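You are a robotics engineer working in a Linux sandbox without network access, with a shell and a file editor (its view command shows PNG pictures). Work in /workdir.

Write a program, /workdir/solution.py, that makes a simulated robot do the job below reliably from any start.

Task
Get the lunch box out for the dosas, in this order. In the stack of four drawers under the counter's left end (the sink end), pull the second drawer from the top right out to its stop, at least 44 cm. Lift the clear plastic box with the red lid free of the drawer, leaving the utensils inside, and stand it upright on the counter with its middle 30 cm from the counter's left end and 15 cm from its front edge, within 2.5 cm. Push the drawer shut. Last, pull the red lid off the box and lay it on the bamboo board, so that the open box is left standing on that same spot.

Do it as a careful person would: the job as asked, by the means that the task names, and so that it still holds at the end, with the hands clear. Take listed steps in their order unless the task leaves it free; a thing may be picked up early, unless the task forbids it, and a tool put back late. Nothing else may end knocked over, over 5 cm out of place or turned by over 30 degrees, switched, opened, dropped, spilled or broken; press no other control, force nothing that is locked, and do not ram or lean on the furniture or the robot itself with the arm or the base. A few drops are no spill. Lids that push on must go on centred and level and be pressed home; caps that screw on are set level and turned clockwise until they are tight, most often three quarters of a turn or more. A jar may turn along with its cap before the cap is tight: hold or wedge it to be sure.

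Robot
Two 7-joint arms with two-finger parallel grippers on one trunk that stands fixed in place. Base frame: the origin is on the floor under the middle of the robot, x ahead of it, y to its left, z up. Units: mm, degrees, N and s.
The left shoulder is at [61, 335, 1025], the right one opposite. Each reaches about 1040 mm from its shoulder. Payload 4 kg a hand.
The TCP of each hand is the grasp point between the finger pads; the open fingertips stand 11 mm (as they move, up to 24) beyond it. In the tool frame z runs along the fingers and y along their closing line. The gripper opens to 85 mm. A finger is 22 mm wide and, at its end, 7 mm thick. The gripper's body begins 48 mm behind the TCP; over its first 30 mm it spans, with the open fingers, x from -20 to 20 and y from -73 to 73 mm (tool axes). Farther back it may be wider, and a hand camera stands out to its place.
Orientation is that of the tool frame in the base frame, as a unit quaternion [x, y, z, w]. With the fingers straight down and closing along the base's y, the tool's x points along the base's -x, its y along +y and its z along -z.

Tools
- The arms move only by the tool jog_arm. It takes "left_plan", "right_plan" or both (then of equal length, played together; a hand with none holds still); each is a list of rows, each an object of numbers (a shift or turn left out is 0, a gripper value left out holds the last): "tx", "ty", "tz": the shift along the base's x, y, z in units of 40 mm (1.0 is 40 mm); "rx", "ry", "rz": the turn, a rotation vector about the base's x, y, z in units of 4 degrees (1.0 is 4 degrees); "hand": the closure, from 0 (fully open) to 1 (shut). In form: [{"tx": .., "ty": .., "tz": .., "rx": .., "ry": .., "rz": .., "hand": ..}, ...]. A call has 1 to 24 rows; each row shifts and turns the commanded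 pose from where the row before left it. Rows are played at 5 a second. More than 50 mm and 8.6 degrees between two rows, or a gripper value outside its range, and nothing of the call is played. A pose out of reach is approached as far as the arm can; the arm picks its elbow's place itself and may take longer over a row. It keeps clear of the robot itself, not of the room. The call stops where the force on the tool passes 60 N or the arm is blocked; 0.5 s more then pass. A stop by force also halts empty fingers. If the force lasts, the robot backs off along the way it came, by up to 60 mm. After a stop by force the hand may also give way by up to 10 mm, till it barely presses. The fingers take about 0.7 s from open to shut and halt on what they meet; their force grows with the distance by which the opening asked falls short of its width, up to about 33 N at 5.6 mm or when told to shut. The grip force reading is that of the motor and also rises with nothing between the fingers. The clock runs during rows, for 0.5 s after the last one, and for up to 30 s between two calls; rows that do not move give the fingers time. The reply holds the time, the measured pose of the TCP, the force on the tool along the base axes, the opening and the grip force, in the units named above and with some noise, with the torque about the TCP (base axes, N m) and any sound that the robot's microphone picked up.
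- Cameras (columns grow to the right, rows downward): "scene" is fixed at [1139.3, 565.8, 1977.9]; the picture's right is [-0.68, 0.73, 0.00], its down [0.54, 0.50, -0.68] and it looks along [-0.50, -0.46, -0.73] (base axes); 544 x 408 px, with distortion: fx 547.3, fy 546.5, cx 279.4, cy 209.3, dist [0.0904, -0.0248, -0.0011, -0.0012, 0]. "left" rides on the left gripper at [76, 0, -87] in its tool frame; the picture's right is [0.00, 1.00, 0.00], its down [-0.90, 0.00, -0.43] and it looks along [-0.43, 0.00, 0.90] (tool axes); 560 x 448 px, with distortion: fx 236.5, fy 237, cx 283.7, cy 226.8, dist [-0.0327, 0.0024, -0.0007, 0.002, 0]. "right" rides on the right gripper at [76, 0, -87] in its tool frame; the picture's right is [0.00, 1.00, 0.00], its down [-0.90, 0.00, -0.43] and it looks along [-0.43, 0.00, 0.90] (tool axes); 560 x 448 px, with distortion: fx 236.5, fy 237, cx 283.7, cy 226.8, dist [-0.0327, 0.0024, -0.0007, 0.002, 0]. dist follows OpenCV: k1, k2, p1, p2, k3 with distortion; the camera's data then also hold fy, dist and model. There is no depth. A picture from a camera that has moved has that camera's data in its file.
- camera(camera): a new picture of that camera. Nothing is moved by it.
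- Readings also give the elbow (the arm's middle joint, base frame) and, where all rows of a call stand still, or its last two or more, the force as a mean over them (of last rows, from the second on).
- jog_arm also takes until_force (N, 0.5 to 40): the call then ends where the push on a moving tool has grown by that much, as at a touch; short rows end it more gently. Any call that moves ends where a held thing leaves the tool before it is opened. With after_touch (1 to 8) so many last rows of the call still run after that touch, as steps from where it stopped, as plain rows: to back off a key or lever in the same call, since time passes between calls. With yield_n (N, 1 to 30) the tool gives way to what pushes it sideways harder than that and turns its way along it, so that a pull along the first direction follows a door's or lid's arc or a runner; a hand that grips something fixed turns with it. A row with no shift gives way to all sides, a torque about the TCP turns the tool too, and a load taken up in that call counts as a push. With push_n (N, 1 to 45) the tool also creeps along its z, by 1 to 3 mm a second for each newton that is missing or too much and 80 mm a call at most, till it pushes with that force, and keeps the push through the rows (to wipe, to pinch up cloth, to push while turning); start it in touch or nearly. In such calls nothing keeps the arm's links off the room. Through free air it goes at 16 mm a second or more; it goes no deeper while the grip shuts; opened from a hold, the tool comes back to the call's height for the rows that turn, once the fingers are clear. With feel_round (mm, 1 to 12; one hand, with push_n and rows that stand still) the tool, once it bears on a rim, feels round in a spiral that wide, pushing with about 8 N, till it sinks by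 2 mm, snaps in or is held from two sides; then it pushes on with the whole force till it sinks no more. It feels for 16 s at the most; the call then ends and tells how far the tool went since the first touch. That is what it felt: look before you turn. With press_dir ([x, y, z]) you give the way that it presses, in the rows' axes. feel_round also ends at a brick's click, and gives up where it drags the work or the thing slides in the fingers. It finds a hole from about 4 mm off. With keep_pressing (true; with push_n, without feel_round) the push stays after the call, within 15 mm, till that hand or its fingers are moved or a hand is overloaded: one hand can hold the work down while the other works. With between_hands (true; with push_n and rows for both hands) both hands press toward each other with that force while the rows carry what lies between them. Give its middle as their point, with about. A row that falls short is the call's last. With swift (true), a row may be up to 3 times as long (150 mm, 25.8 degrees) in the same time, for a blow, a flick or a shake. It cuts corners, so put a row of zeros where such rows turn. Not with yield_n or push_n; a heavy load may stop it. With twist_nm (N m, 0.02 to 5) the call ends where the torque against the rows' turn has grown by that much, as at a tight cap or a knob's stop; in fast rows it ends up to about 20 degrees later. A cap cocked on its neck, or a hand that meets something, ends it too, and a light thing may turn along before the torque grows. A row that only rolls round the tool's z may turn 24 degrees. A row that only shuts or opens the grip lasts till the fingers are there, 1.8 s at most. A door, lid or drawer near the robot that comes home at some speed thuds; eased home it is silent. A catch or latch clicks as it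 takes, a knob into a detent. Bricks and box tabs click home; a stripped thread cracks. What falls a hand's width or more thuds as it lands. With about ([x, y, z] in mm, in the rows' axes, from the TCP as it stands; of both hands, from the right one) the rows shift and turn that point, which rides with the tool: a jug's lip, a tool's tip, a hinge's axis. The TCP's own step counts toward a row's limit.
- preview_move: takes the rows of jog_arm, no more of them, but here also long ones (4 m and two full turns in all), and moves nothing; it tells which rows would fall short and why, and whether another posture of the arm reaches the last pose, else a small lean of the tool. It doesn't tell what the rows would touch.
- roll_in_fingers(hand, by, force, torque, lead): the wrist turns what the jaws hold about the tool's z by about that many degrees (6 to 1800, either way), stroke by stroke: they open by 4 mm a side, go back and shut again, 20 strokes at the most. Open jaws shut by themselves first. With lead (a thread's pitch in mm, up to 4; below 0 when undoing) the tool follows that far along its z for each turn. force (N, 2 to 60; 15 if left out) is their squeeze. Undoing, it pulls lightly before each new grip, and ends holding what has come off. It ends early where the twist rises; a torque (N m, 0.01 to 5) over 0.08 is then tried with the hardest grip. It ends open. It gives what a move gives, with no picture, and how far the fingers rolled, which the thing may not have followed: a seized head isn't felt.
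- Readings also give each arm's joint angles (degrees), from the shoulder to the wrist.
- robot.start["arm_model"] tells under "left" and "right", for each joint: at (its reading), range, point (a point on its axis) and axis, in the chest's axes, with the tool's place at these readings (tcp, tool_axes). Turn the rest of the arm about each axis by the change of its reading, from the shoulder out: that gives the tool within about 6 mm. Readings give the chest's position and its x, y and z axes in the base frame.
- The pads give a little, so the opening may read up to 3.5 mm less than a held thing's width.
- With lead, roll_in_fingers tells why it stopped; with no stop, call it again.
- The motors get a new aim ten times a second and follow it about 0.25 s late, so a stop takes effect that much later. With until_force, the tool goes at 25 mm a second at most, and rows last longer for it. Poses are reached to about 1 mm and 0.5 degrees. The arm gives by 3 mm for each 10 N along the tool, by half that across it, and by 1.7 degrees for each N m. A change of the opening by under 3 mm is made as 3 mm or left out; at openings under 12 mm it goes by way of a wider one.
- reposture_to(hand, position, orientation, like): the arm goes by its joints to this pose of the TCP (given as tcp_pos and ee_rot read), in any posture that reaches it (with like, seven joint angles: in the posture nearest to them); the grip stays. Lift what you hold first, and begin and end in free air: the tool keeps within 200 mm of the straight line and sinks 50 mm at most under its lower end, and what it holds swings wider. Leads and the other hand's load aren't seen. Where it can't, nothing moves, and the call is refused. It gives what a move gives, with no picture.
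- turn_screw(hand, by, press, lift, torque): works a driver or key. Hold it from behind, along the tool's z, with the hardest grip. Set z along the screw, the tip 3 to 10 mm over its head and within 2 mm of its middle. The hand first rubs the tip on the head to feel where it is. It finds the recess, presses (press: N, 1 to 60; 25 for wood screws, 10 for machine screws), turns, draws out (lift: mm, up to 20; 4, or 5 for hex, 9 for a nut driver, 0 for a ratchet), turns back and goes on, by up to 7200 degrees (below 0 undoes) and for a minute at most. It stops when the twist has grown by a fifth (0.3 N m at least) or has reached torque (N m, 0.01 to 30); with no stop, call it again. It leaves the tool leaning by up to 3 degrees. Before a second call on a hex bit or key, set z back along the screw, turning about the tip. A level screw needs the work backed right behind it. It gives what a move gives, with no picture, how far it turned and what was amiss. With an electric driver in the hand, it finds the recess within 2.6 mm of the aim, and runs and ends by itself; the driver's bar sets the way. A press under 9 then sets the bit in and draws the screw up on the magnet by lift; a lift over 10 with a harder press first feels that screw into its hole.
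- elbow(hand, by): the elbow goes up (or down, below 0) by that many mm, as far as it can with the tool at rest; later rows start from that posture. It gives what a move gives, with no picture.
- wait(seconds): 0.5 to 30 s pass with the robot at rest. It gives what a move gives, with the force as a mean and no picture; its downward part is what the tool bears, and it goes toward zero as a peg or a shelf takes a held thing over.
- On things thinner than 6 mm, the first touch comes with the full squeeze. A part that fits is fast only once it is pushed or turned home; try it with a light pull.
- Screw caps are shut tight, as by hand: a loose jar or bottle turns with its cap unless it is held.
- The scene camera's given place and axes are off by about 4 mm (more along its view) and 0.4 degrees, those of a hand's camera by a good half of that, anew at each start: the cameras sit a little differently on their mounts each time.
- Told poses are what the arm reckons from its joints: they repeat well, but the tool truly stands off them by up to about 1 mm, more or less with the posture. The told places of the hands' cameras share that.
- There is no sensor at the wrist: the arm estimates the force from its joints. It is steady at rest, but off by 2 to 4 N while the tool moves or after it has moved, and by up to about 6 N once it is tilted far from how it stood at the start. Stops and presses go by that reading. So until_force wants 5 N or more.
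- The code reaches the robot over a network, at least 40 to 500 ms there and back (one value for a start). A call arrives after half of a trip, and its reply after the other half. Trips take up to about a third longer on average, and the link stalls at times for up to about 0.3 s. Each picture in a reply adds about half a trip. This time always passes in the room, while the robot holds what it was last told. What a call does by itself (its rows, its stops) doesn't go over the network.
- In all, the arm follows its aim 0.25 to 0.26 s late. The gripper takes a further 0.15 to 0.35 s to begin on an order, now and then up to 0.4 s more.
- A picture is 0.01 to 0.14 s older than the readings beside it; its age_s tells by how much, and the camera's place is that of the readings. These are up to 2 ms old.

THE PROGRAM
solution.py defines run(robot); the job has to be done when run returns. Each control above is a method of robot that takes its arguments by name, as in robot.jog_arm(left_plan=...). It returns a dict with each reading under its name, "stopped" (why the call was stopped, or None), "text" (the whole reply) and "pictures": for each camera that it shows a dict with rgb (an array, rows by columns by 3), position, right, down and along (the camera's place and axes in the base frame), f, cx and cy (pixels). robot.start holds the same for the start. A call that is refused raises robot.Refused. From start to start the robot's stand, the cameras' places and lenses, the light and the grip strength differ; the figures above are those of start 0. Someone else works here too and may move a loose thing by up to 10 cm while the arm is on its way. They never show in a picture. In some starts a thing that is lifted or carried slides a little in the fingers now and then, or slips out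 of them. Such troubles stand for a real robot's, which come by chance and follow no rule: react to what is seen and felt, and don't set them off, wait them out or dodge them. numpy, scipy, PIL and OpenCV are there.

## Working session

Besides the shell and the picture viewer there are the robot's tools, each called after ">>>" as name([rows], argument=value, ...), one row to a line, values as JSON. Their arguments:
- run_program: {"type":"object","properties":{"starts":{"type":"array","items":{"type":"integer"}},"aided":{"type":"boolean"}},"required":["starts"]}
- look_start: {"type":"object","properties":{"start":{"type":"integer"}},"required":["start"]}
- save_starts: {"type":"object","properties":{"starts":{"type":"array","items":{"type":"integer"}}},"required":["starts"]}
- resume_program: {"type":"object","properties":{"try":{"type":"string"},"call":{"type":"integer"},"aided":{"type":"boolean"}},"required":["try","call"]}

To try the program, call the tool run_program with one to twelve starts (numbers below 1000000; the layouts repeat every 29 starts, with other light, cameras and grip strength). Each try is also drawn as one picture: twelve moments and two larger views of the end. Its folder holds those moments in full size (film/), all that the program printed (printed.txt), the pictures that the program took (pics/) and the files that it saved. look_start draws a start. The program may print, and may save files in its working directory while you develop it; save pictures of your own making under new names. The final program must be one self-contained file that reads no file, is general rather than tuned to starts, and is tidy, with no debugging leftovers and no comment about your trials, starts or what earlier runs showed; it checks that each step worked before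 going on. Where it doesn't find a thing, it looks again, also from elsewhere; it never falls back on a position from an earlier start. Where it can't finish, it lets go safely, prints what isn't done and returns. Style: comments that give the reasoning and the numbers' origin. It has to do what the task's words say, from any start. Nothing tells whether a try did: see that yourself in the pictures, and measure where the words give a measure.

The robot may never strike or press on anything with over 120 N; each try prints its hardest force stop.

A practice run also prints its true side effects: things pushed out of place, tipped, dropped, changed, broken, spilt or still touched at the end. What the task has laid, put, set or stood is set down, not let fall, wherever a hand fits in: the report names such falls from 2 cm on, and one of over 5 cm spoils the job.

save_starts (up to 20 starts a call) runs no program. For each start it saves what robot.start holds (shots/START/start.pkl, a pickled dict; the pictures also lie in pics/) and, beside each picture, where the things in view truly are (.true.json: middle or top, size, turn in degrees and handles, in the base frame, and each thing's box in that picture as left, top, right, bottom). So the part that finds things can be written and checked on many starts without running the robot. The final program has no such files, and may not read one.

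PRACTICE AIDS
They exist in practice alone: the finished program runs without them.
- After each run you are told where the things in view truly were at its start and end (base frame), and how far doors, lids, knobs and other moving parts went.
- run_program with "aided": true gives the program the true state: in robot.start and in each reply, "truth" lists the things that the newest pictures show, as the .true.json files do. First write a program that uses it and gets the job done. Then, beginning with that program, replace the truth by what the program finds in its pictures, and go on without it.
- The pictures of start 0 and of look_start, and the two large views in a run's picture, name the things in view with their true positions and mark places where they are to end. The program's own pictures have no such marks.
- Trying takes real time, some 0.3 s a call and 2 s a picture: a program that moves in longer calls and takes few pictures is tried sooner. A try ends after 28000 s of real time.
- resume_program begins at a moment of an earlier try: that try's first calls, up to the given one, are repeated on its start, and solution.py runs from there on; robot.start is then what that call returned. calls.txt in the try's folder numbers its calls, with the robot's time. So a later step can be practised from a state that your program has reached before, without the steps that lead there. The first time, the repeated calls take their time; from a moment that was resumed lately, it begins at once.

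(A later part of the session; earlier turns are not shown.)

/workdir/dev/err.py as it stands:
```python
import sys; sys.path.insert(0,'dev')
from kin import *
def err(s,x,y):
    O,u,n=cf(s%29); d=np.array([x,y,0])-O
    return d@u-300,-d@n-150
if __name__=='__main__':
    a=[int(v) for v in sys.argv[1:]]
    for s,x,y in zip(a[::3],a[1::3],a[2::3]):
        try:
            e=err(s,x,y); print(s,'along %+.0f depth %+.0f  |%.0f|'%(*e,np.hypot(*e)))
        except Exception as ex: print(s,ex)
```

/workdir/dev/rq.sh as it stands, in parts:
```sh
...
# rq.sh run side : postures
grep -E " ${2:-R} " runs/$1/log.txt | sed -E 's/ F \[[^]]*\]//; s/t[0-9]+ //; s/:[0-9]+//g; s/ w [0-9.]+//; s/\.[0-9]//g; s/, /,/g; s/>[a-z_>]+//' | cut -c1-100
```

>>> run_program(starts=[500,501,502,503,504,505,506,507,508,509,510,511])

```text
start 500: the program ran to its end; ended at 164 s after 93 calls; force stops 0; side effects: none; picture: runs/039_start500/film.png
truly, at the start (base frame, mm): second left drawer unit drawer middle [839.0, -26.0, 636.0], slid to 0.0 (shut 0.0, open 475.0); counter front strip top [284.0, -528.0, 900.0], turned -129.0 degrees
truly, at the end (base frame, mm): second left drawer unit drawer middle [839.0, -26.0, 636.0], slid to -0.0 (shut 0.0, open 475.0); food box middle [747.0, 10.0, 930.0], turned 176.0 degrees; counter front strip top [284.0, -528.0, 900.0], turned -129.0 degrees; lid middle [698.0, -479.0, 936.0], turned 167.0 degrees; water jug middle [874.0, -184.0, 972.0], turned 71.0 degrees; top left drawer unit drawer middle [839.0, -26.0, 780.0], slid to 0.0 (shut 0.0, open 475.0); bamboo board middle [702.0, -487.0, 909.0], turned -129.0 degrees
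truly, parts that move: second left drawer unit drawer slides from 0 (shut) to 475 (open) mm: 0 at the start, 0 to 470.2 on the way, -0 at the end; kitchen scale tare button slides from 0 (shut) to 2 (open) mm: -0 at the start, -0 to -0 on the way, -0 at the end; top left drawer unit drawer slides from 0 (shut) to 475 (open) mm: 0 at the start, 0 to 0 on the way, 0 at the end; third left drawer unit drawer slides from 0 (shut) to 475 (open) mm: 0 at the start, 0 to 0 on the way, 0 at the end; left pan cupboard door turns from 0 (shut) to 108 (open) degrees: 0 at the start, 0 to 0 on the way, 0 at the end
Done: the open box stands on its spot, the drawer is shut and the lid lies on the board.

start 501: the program ran to its end; ended at 193 s after 94 calls; force stops 0; side effects: none; picture: runs/039_start501/film.png
truly, at the start (base frame, mm): second left drawer unit drawer middle [853.0, -55.0, 636.0], slid to 0.0 (shut 0.0, open 475.0); counter front strip top [304.0, -565.0, 900.0], turned -128.0 degrees
truly, at the end (base frame, mm): second left drawer unit drawer middle [853.0, -55.0, 636.0], slid to 0.0 (shut 0.0, open 475.0); food box middle [763.0, -28.0, 930.0], turned 174.0 degrees; counter front strip top [304.0, -565.0, 900.0], turned -128.0 degrees; water jug middle [890.0, -213.0, 972.0], turned 72.0 degrees; lid middle [724.0, -516.0, 936.0], turned 165.0 degrees; bamboo board middle [722.0, -518.0, 909.0], turned -128.0 degrees; top left drawer unit drawer middle [853.0, -55.0, 780.0], slid to 0.0 (shut 0.0, open 475.0)
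truly, parts that move: second left drawer unit drawer slides from 0 (shut) to 475 (open) mm: 0 at the start, 0 to 475 on the way, 0 at the end; kitchen scale tare button slides from 0 (shut) to 2 (open) mm: -0 at the start, -0 to -0 on the way, -0 at the end; top left drawer unit drawer slides from 0 (shut) to 475 (open) mm: 0 at the start, 0 to 0 on the way, 0 at the end; third left drawer unit drawer slides from 0 (shut) to 475 (open) mm: 0 at the start, 0 to 0 on the way, 0 at the end; left pan cupboard door turns from 0 (shut) to 108 (open) degrees: 0 at the start, 0 to 0 on the way, 0 at the end; blender speed dial turns from 0 (shut) to 120 (open) degrees: 0 at the start, 0 to 0 on the way, 0 at the end; dial turns from 0 (shut) to 355 (open) degrees: 0 at the start, 0 to 0 on the way, 0 at the end
Done: the open box stands on its spot, the drawer is shut and the lid lies on the board.

start 502: the program ran to its end; ended at 167 s after 93 calls; force stops 0; side effects: none; picture: runs/039_start502/film.png
truly, at the start (base frame, mm): second left drawer unit drawer middle [848.0, -259.0, 636.0], slid to 0.0 (shut 0.0, open 475.0); counter front strip top [206.0, -643.0, 900.0], turned -140.0 degrees
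truly, at the end (base frame, mm): second left drawer unit drawer middle [848.0, -259.0, 636.0], slid to -0.0 (shut 0.0, open 475.0); food box middle [764.0, -213.0, 930.0], turned 160.0 degrees; counter front strip top [206.0, -643.0, 900.0], turned -140.0 degrees; lid middle [628.0, -680.0, 936.0], turned 149.0 degrees; water jug middle [853.0, -420.0, 972.0], turned 60.0 degrees; bamboo board middle [624.0, -684.0, 909.0], turned -140.0 degrees; top left drawer unit drawer middle [848.0, -259.0, 780.0], slid to 0.0 (shut 0.0, open 475.0)
truly, parts that move: second left drawer unit drawer slides from 0 (shut) to 475 (open) mm: 0 at the start, 0 to 475 on the way, -0 at the end; top left drawer unit drawer slides from 0 (shut) to 475 (open) mm: 0 at the start, 0 to 0 on the way, 0 at the end; kitchen scale tare button slides from 0 (shut) to 2 (open) mm: -0 at the start, -0 to -0 on the way, -0 at the end; third left drawer unit drawer slides from 0 (shut) to 475 (open) mm: 0 at the start, 0 to 0 on the way, 0 at the end; left pan cupboard door turns from 0 (shut) to 108 (open) degrees: 0 at the start, 0 to 0 on the way, 0 at the end; blender speed dial turns from 0 (shut) to 120 (open) degrees: 0 at the start, 0 to 0 on the way, 0 at the end; dial turns from 0 (shut) to 355 (open) degrees: 0 at the start, 0 to 0 on the way, 0 at the end
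Done: the open box stands on its spot, the drawer is shut and the lid lies on the board.

start 503: the program ran to its end; ended at 171 s after 94 calls; force stops 0; side effects: none; picture: runs/039_start503/film.png
truly, at the start (base frame, mm): second left drawer unit drawer middle [896.0, -111.0, 636.0], slid to 0.0 (shut 0.0, open 475.0); counter front strip top [303.0, -567.0, 900.0], turned -134.0 degrees
truly, at the end (base frame, mm): second left drawer unit drawer middle [896.0, -111.0, 636.0], slid to 0.1 (shut 0.0, open 475.0); food box middle [808.0, -74.0, 930.0], turned 169.0 degrees; counter front strip top [303.0, -567.0, 900.0], turned -134.0 degrees; water jug middle [919.0, -271.0, 972.0], turned 66.0 degrees; lid middle [719.0, -557.0, 936.0], turned 161.0 degrees; bamboo board middle [722.0, -560.0, 909.0], turned -134.0 degrees; top left drawer unit drawer middle [896.0, -111.0, 780.0], slid to 0.0 (shut 0.0, open 475.0)
truly, parts that move: second left drawer unit drawer slides from 0 (shut) to 475 (open) mm: 0 at the start, 0 to 475 on the way, 0.1 at the end; kitchen scale tare button slides from 0 (shut) to 2 (open) mm: -0 at the start, -0 to -0 on the way, -0 at the end; top left drawer unit drawer slides from 0 (shut) to 475 (open) mm: 0 at the start, 0 to 0 on the way, 0 at the end; third left drawer unit drawer slides from 0 (shut) to 475 (open) mm: 0 at the start, 0 to 0 on the way, 0 at the end; left pan cupboard door turns from 0 (shut) to 108 (open) degrees: 0 at the start, 0 to 0 on the way, 0 at the end
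Done: the open box stands on its spot, the drawer is shut and the lid lies on the board.

start 504: the program ran to its end; ended at 166 s after 93 calls; force stops 0; side effects: none; picture: runs/039_start504/film.png
truly, at the start (base frame, mm): second left drawer unit drawer middle [826.0, -100.0, 636.0], slid to 0.0 (shut 0.0, open 475.0); counter front strip top [255.0, -584.0, 900.0], turned -131.0 degrees
truly, at the end (base frame, mm): second left drawer unit drawer middle [826.0, -100.0, 636.0], slid to 0.0 (shut 0.0, open 475.0); food box middle [733.0, -77.0, 930.0], turned 171.0 degrees; counter front strip top [255.0, -584.0, 900.0], turned -131.0 degrees; lid middle [673.0, -555.0, 936.0], turned 160.0 degrees; water jug middle [856.0, -259.0, 972.0], turned 69.0 degrees; bamboo board middle [674.0, -557.0, 909.0], turned -131.0 degrees; top left drawer unit drawer middle [826.0, -100.0, 780.0], slid to 0.0 (shut 0.0, open 475.0)
truly, parts that move: second left drawer unit drawer slides from 0 (shut) to 475 (open) mm: 0 at the start, 0 to 464.4 on the way, 0 at the end; kitchen scale tare button slides from 0 (shut) to 2 (open) mm: -0 at the start, -0 to -0 on the way, -0 at the end; top left drawer unit drawer slides from 0 (shut) to 475 (open) mm: 0 at the start, 0 to 0 on the way, 0 at the end; third left drawer unit drawer slides from 0 (shut) to 475 (open) mm: 0 at the start, 0 to 0 on the way, 0 at the end; left pan cupboard door turns from 0 (shut) to 108 (open) degrees: 0 at the start, 0 to 0 on the way, 0 at the end
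Done: the open box stands on its spot, the drawer is shut and the lid lies on the board.

start 505: the program ran to its end; ended at 195 s after 93 calls; force stops 0; side effects: none; picture: runs/039_start505/film.png
truly, at the start (base frame, mm): second left drawer unit drawer middle [838.0, -236.0, 636.0], slid to 0.0 (shut 0.0, open 475.0); counter front strip top [202.0, -630.0, 900.0], turned -140.0 degrees
truly, at the end (base frame, mm): second left drawer unit drawer middle [838.0, -236.0, 636.0], slid to 0.3 (shut 0.0, open 475.0); food box middle [754.0, -187.0, 930.0], turned 162.0 degrees; counter front strip top [202.0, -630.0, 900.0], turned -140.0 degrees; lid middle [621.0, -658.0, 936.0], turned 150.0 degrees; water jug middle [845.0, -398.0, 972.0], turned 60.0 degrees; bamboo board middle [620.0, -665.0, 909.0], turned -140.0 degrees; top left drawer unit drawer middle [838.0, -236.0, 780.0], slid to 0.0 (shut 0.0, open 475.0)
truly, parts that move: second left drawer unit drawer slides from 0 (shut) to 475 (open) mm: 0 at the start, 0 to 475 on the way, 0.3 at the end; kitchen scale tare button slides from 0 (shut) to 2 (open) mm: -0 at the start, -0 to -0 on the way, -0 at the end; top left drawer unit drawer slides from 0 (shut) to 475 (open) mm: 0 at the start, 0 to 0 on the way, 0 at the end; third left drawer unit drawer slides from 0 (shut) to 475 (open) mm: 0 at the start, 0 to 0 on the way, 0 at the end; left pan cupboard door turns from 0 (shut) to 108 (open) degrees: 0 at the start, 0 to 0 on the way, 0 at the end
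Done: the open box stands on its spot, the drawer is shut and the lid lies on the board.

start 506: the program ran to its end; ended at 179 s after 94 calls; force stops 0; side effects: none; picture: runs/039_start506/film.png
truly, at the start (base frame, mm): second left drawer unit drawer middle [881.0, -91.0, 636.0], slid to 0.0 (shut 0.0, open 475.0); counter front strip top [306.0, -571.0, 900.0], turned -131.0 degrees
truly, at the end (base frame, mm): second left drawer unit drawer middle [881.0, -91.0, 636.0], slid to 0.0 (shut 0.0, open 475.0); food box middle [792.0, -59.0, 930.0], turned 171.0 degrees; counter front strip top [306.0, -571.0, 900.0], turned -131.0 degrees; lid middle [723.0, -542.0, 936.0], turned 163.0 degrees; water jug middle [910.0, -250.0, 972.0], turned 69.0 degrees; bamboo board middle [725.0, -546.0, 909.0], turned -131.0 degrees; top left drawer unit drawer middle [881.0, -91.0, 780.0], slid to 0.0 (shut 0.0, open 475.0)
truly, parts that move: second left drawer unit drawer slides from 0 (shut) to 475 (open) mm: 0 at the start, 0 to 475 on the way, 0 at the end; kitchen scale tare button slides from 0 (shut) to 2 (open) mm: -0 at the start, -0 to -0 on the way, -0 at the end; top left drawer unit drawer slides from 0 (shut) to 475 (open) mm: 0 at the start, 0 to 0 on the way, 0 at the end; third left drawer unit drawer slides from 0 (shut) to 475 (open) mm: 0 at the start, 0 to 0 on the way, 0 at the end; left pan cupboard door turns from 0 (shut) to 108 (open) degrees: 0 at the start, 0 to 0 on the way, 0 at the end
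Done: the open box stands on its spot, the drawer is shut and the lid lies on the board.

start 507: the program ran to its end; ended at 164 s after 94 calls; force stops 0; side effects: none; picture: runs/039_start507/film.png
truly, at the start (base frame, mm): second left drawer unit drawer middle [850.0, -60.0, 636.0], slid to 0.0 (shut 0.0, open 475.0); counter front strip top [264.0, -526.0, 900.0], turned -133.0 degrees
truly, at the end (base frame, mm): second left drawer unit drawer middle [850.0, -60.0, 636.0], slid to -0.0 (shut 0.0, open 475.0); food box middle [763.0, -25.0, 930.0], turned 174.0 degrees; counter front strip top [264.0, -526.0, 900.0], turned -133.0 degrees; lid middle [682.0, -501.0, 936.0], turned 165.0 degrees; water jug middle [876.0, -220.0, 972.0], turned 67.0 degrees; bamboo board middle [684.0, -512.0, 909.0], turned -133.0 degrees; top left drawer unit drawer middle [850.0, -60.0, 780.0], slid to 0.0 (shut 0.0, open 475.0)
truly, parts that move: second left drawer unit drawer slides from 0 (shut) to 475 (open) mm: 0 at the start, 0 to 475 on the way, -0 at the end; kitchen scale tare button slides from 0 (shut) to 2 (open) mm: -0 at the start, -0 to -0 on the way, -0 at the end; top left drawer unit drawer slides from 0 (shut) to 475 (open) mm: 0 at the start, 0 to 0 on the way, 0 at the end; third left drawer unit drawer slides from 0 (shut) to 475 (open) mm: 0 at the start, 0 to 0 on the way, 0 at the end; left pan cupboard door turns from 0 (shut) to 108 (open) degrees: 0 at the start, 0 to 0 on the way, 0 at the end
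Done: the open box stands on its spot, the drawer is shut and the lid lies on the board.

start 508: the program ran to its end; ended at 203 s after 93 calls; force stops 0; side effects: none; picture: runs/039_start508/film.png
truly, at the start (base frame, mm): second left drawer unit drawer middle [879.0, -226.0, 636.0], slid to 0.0 (shut 0.0, open 475.0); counter front strip top [240.0, -616.0, 900.0], turned -140.0 degrees
truly, at the end (base frame, mm): second left drawer unit drawer middle [879.0, -226.0, 636.0], slid to 0.0 (shut 0.0, open 475.0); food box middle [796.0, -177.0, 930.0], turned 162.0 degrees; counter front strip top [240.0, -616.0, 900.0], turned -140.0 degrees; lid middle [659.0, -649.0, 936.0], turned 152.0 degrees; water jug middle [885.0, -388.0, 972.0], turned 60.0 degrees; bamboo board middle [659.0, -654.0, 909.0], turned -140.0 degrees; top left drawer unit drawer middle [879.0, -226.0, 780.0], slid to 0.0 (shut 0.0, open 475.0)
truly, parts that move: second left drawer unit drawer slides from 0 (shut) to 475 (open) mm: 0 at the start, 0 to 475 on the way, 0 at the end; kitchen scale tare button slides from 0 (shut) to 2 (open) mm: -0 at the start, -0 to -0 on the way, -0 at the end; top left drawer unit drawer slides from 0 (shut) to 475 (open) mm: 0 at the start, 0 to 0 on the way, 0 at the end; third left drawer unit drawer slides from 0 (shut) to 475 (open) mm: 0 at the start, 0 to 0 on the way, 0 at the end; left pan cupboard door turns from 0 (shut) to 108 (open) degrees: 0 at the start, 0 to 0 on the way, 0 at the end; dial turns from 0 (shut) to 355 (open) degrees: 0 at the start, 0 to 0 on the way, 0 at the end
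Done: the open box stands on its spot, the drawer is shut and the lid lies on the board.

start 509: the program ran to its end; ended at 201 s after 93 calls; force stops 0; side effects: none; picture: runs/039_start509/film.png
truly, at the start (base frame, mm): second left drawer unit drawer middle [831.0, -224.0, 636.0], slid to 0.0 (shut 0.0, open 475.0); counter front strip top [199.0, -626.0, 900.0], turned -139.0 degrees
truly, at the end (base frame, mm): second left drawer unit drawer middle [831.0, -224.0, 636.0], slid to 0.0 (shut 0.0, open 475.0); food box middle [743.0, -182.0, 930.0], turned 163.0 degrees; counter front strip top [199.0, -626.0, 900.0], turned -139.0 degrees; lid middle [625.0, -648.0, 936.0], turned 151.0 degrees; water jug middle [839.0, -386.0, 972.0], turned 61.0 degrees; bamboo board middle [618.0, -656.0, 909.0], turned -139.0 degrees; top left drawer unit drawer middle [831.0, -224.0, 780.0], slid to 0.0 (shut 0.0, open 475.0)
truly, parts that move: second left drawer unit drawer slides from 0 (shut) to 475 (open) mm: 0 at the start, 0 to 475 on the way, 0 at the end; kitchen scale tare button slides from 0 (shut) to 2 (open) mm: -0 at the start, -0 to -0 on the way, -0 at the end; top left drawer unit drawer slides from 0 (shut) to 475 (open) mm: 0 at the start, 0 to 0 on the way, 0 at the end; third left drawer unit drawer slides from 0 (shut) to 475 (open) mm: 0 at the start, 0 to 0 on the way, 0 at the end; left pan cupboard door turns from 0 (shut) to 108 (open) degrees: 0 at the start, 0 to 0 on the way, 0 at the end; dial turns from 0 (shut) to 355 (open) degrees: 0 at the start, 0 to 0 on the way, 0 at the end
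Done: the open box stands on its spot, the drawer is shut and the lid lies on the board.

start 510: the program ran to its end; ended at 164 s after 94 calls; force stops 0; side effects: none; picture: runs/039_start510/film.png
truly, at the start (base frame, mm): second left drawer unit drawer middle [890.0, -29.0, 636.0], slid to 0.0 (shut 0.0, open 475.0); counter front strip top [345.0, -542.0, 900.0], turned -128.0 degrees
truly, at the end (base frame, mm): second left drawer unit drawer middle [890.0, -29.0, 636.0], slid to 0.0 (shut 0.0, open 475.0); food box middle [800.0, -1.0, 930.0], turned 174.0 degrees; counter front strip top [345.0, -542.0, 900.0], turned -128.0 degrees; lid middle [764.0, -488.0, 936.0], turned 167.0 degrees; water jug middle [929.0, -186.0, 972.0], turned 72.0 degrees; bamboo board middle [763.0, -493.0, 909.0], turned -128.0 degrees; top left drawer unit drawer middle [890.0, -29.0, 780.0], slid to 0.0 (shut 0.0, open 475.0)
truly, parts that move: second left drawer unit drawer slides from 0 (shut) to 475 (open) mm: 0 at the start, 0 to 475 on the way, 0 at the end; kitchen scale tare button slides from 0 (shut) to 2 (open) mm: -0 at the start, -0 to -0 on the way, -0 at the end; top left drawer unit drawer slides from 0 (shut) to 475 (open) mm: 0 at the start, 0 to 0 on the way, 0 at the end; third left drawer unit drawer slides from 0 (shut) to 475 (open) mm: 0 at the start, 0 to 0 on the way, 0 at the end; left pan cupboard door turns from 0 (shut) to 108 (open) degrees: 0 at the start, 0 to 0 on the way, 0 at the end; blender speed dial turns from 0 (shut) to 120 (open) degrees: 0 at the start, 0 to 0 on the way, 0 at the end; dial turns from 0 (shut) to 355 (open) degrees: 0 at the start, 0 to 0 on the way, 0 at the end
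Done: the open box stands on its spot, the drawer is shut and the lid lies on the board.

start 511: the program ran to its end; ended at 182 s after 93 calls; force stops 0; side effects: none; picture: runs/039_start511/film.png
truly, at the start (base frame, mm): second left drawer unit drawer middle [831.0, -225.0, 636.0], slid to 0.0 (shut 0.0, open 475.0); counter front strip top [194.0, -618.0, 900.0], turned -140.0 degrees; bamboo board middle [612.0, -654.0, 909.0], turned -140.0 degrees; water jug middle [837.0, -387.0, 972.0], turned 60.0 degrees
truly, at the end (base frame, mm): second left drawer unit drawer middle [831.0, -225.0, 636.0], slid to 0.4 (shut 0.0, open 475.0); food box middle [748.0, -181.0, 930.0], turned 163.0 degrees; counter front strip top [194.0, -618.0, 900.0], turned -140.0 degrees; lid middle [609.0, -650.0, 936.0], turned 150.0 degrees; water jug middle [837.0, -387.0, 972.0], turned 60.0 degrees; bamboo board middle [612.0, -654.0, 909.0], turned -140.0 degrees; top left drawer unit drawer middle [831.0, -225.0, 780.0], slid to 0.0 (shut 0.0, open 475.0)
truly, parts that move: second left drawer unit drawer slides from 0 (shut) to 475 (open) mm: 0 at the start, 0 to 475 on the way, 0.4 at the end; kitchen scale tare button slides from 0 (shut) to 2 (open) mm: -0 at the start, -0 to -0 on the way, -0 at the end; top left drawer unit drawer slides from 0 (shut) to 475 (open) mm: 0 at the start, 0 to 0 on the way, 0 at the end; third left drawer unit drawer slides from 0 (shut) to 475 (open) mm: 0 at the start, 0 to 0 on the way, 0 at the end; left pan cupboard door turns from 0 (shut) to 108 (open) degrees: 0 at the start, 0 to 0 on the way, 0 at the end
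Done: the open box stands on its spot, the drawer is shut and the lid lies on the board.
```

```bash
cd /workdir; cmp dev/sol.py solution.py && echo same; python3 dev/err.py 500 747 10 501 763 -28 502 764 -213 503 808 -74 504 733 -77 505 754 -187 506 792 -59 507 763 -25 508 796 -177 509 743 -182 510 800 -1 511 748 -181; grep -n "def cf" -A14 dev/kin.py; ls runs/039_start504; cat runs/039_start5*/printed.txt | sort | uniq -c
```

```text
same
500 along +0 depth -1  |1|
501 along +5 depth +6  |8|
502 along +6 depth +3  |6|
503 along +4 depth +3  |5|
504 along +14 depth +7  |15|
505 along +2 depth +1  |2|
506 along +5 depth +5  |7|
507 along +4 depth +5  |6|
508 along +2 depth +2  |3|
509 along +9 depth +3  |9|
510 along +3 depth +4  |5|
511 along +5 depth +5  |7|
22:def cf(s):
23-    for c in ['left','right','scene']:
24-        for t in json.load(open(f'/workdir/shots/{s}/pics/000_{c}.true.json'))['things']:
25-            if t['name'].startswith('second'):
26-                H=np.array(t['handles'][0]); n=H-np.array(t['centre']); n[2]=0; n=unit(n); u=np.cross(EZ,n)
27-                O=H-270*u-3*n; O[2]=0; return O,u,n
calls.txt
film
film.png
pics
printed.txt
solution.py
     12 Done: the open box stands on its spot, the drawer is shut and the lid lies on the board.
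```

View /workdir/runs/039_start504/film.png

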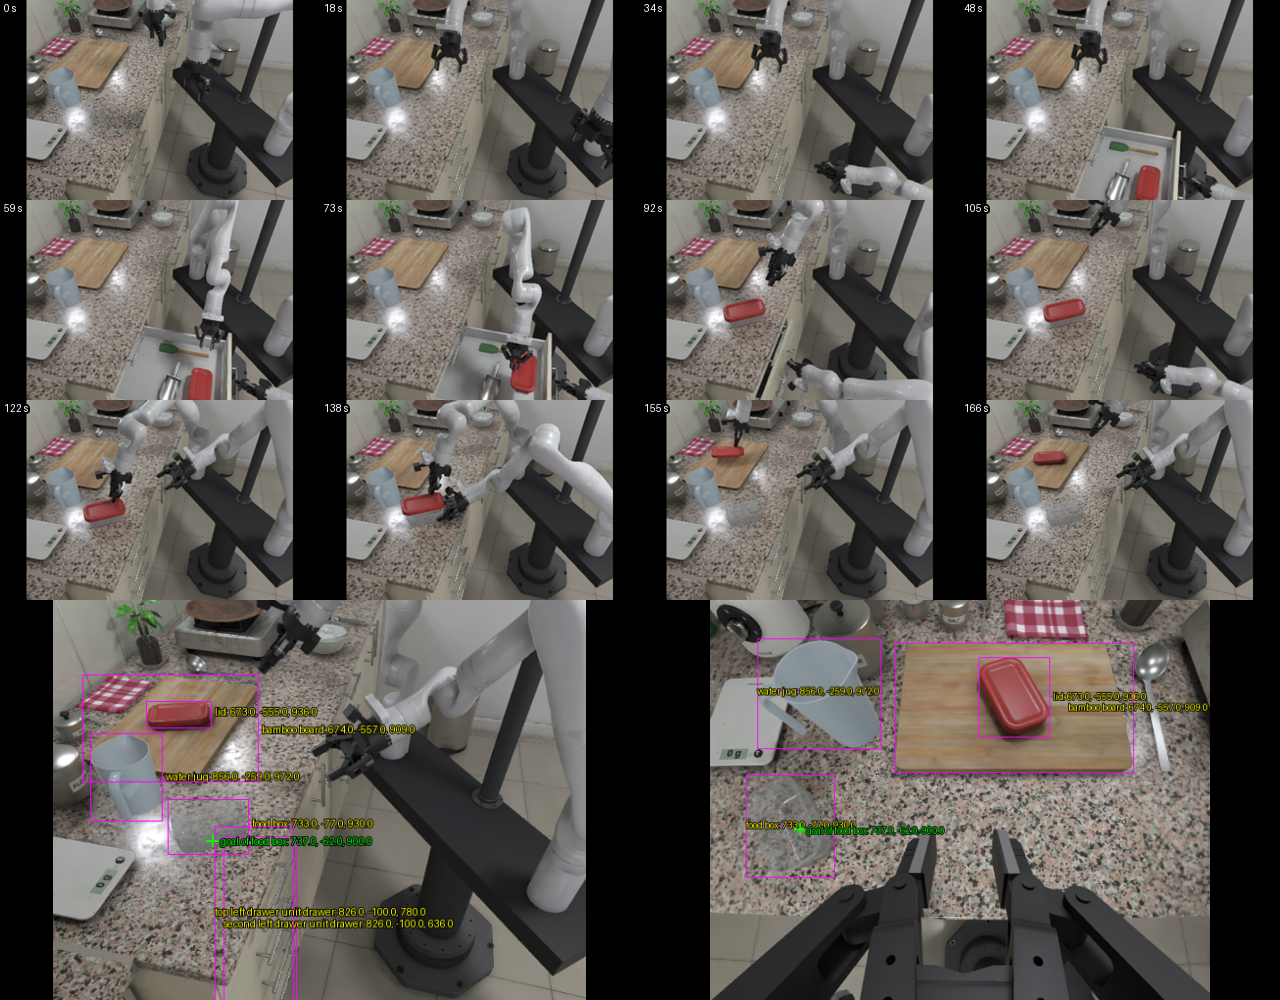

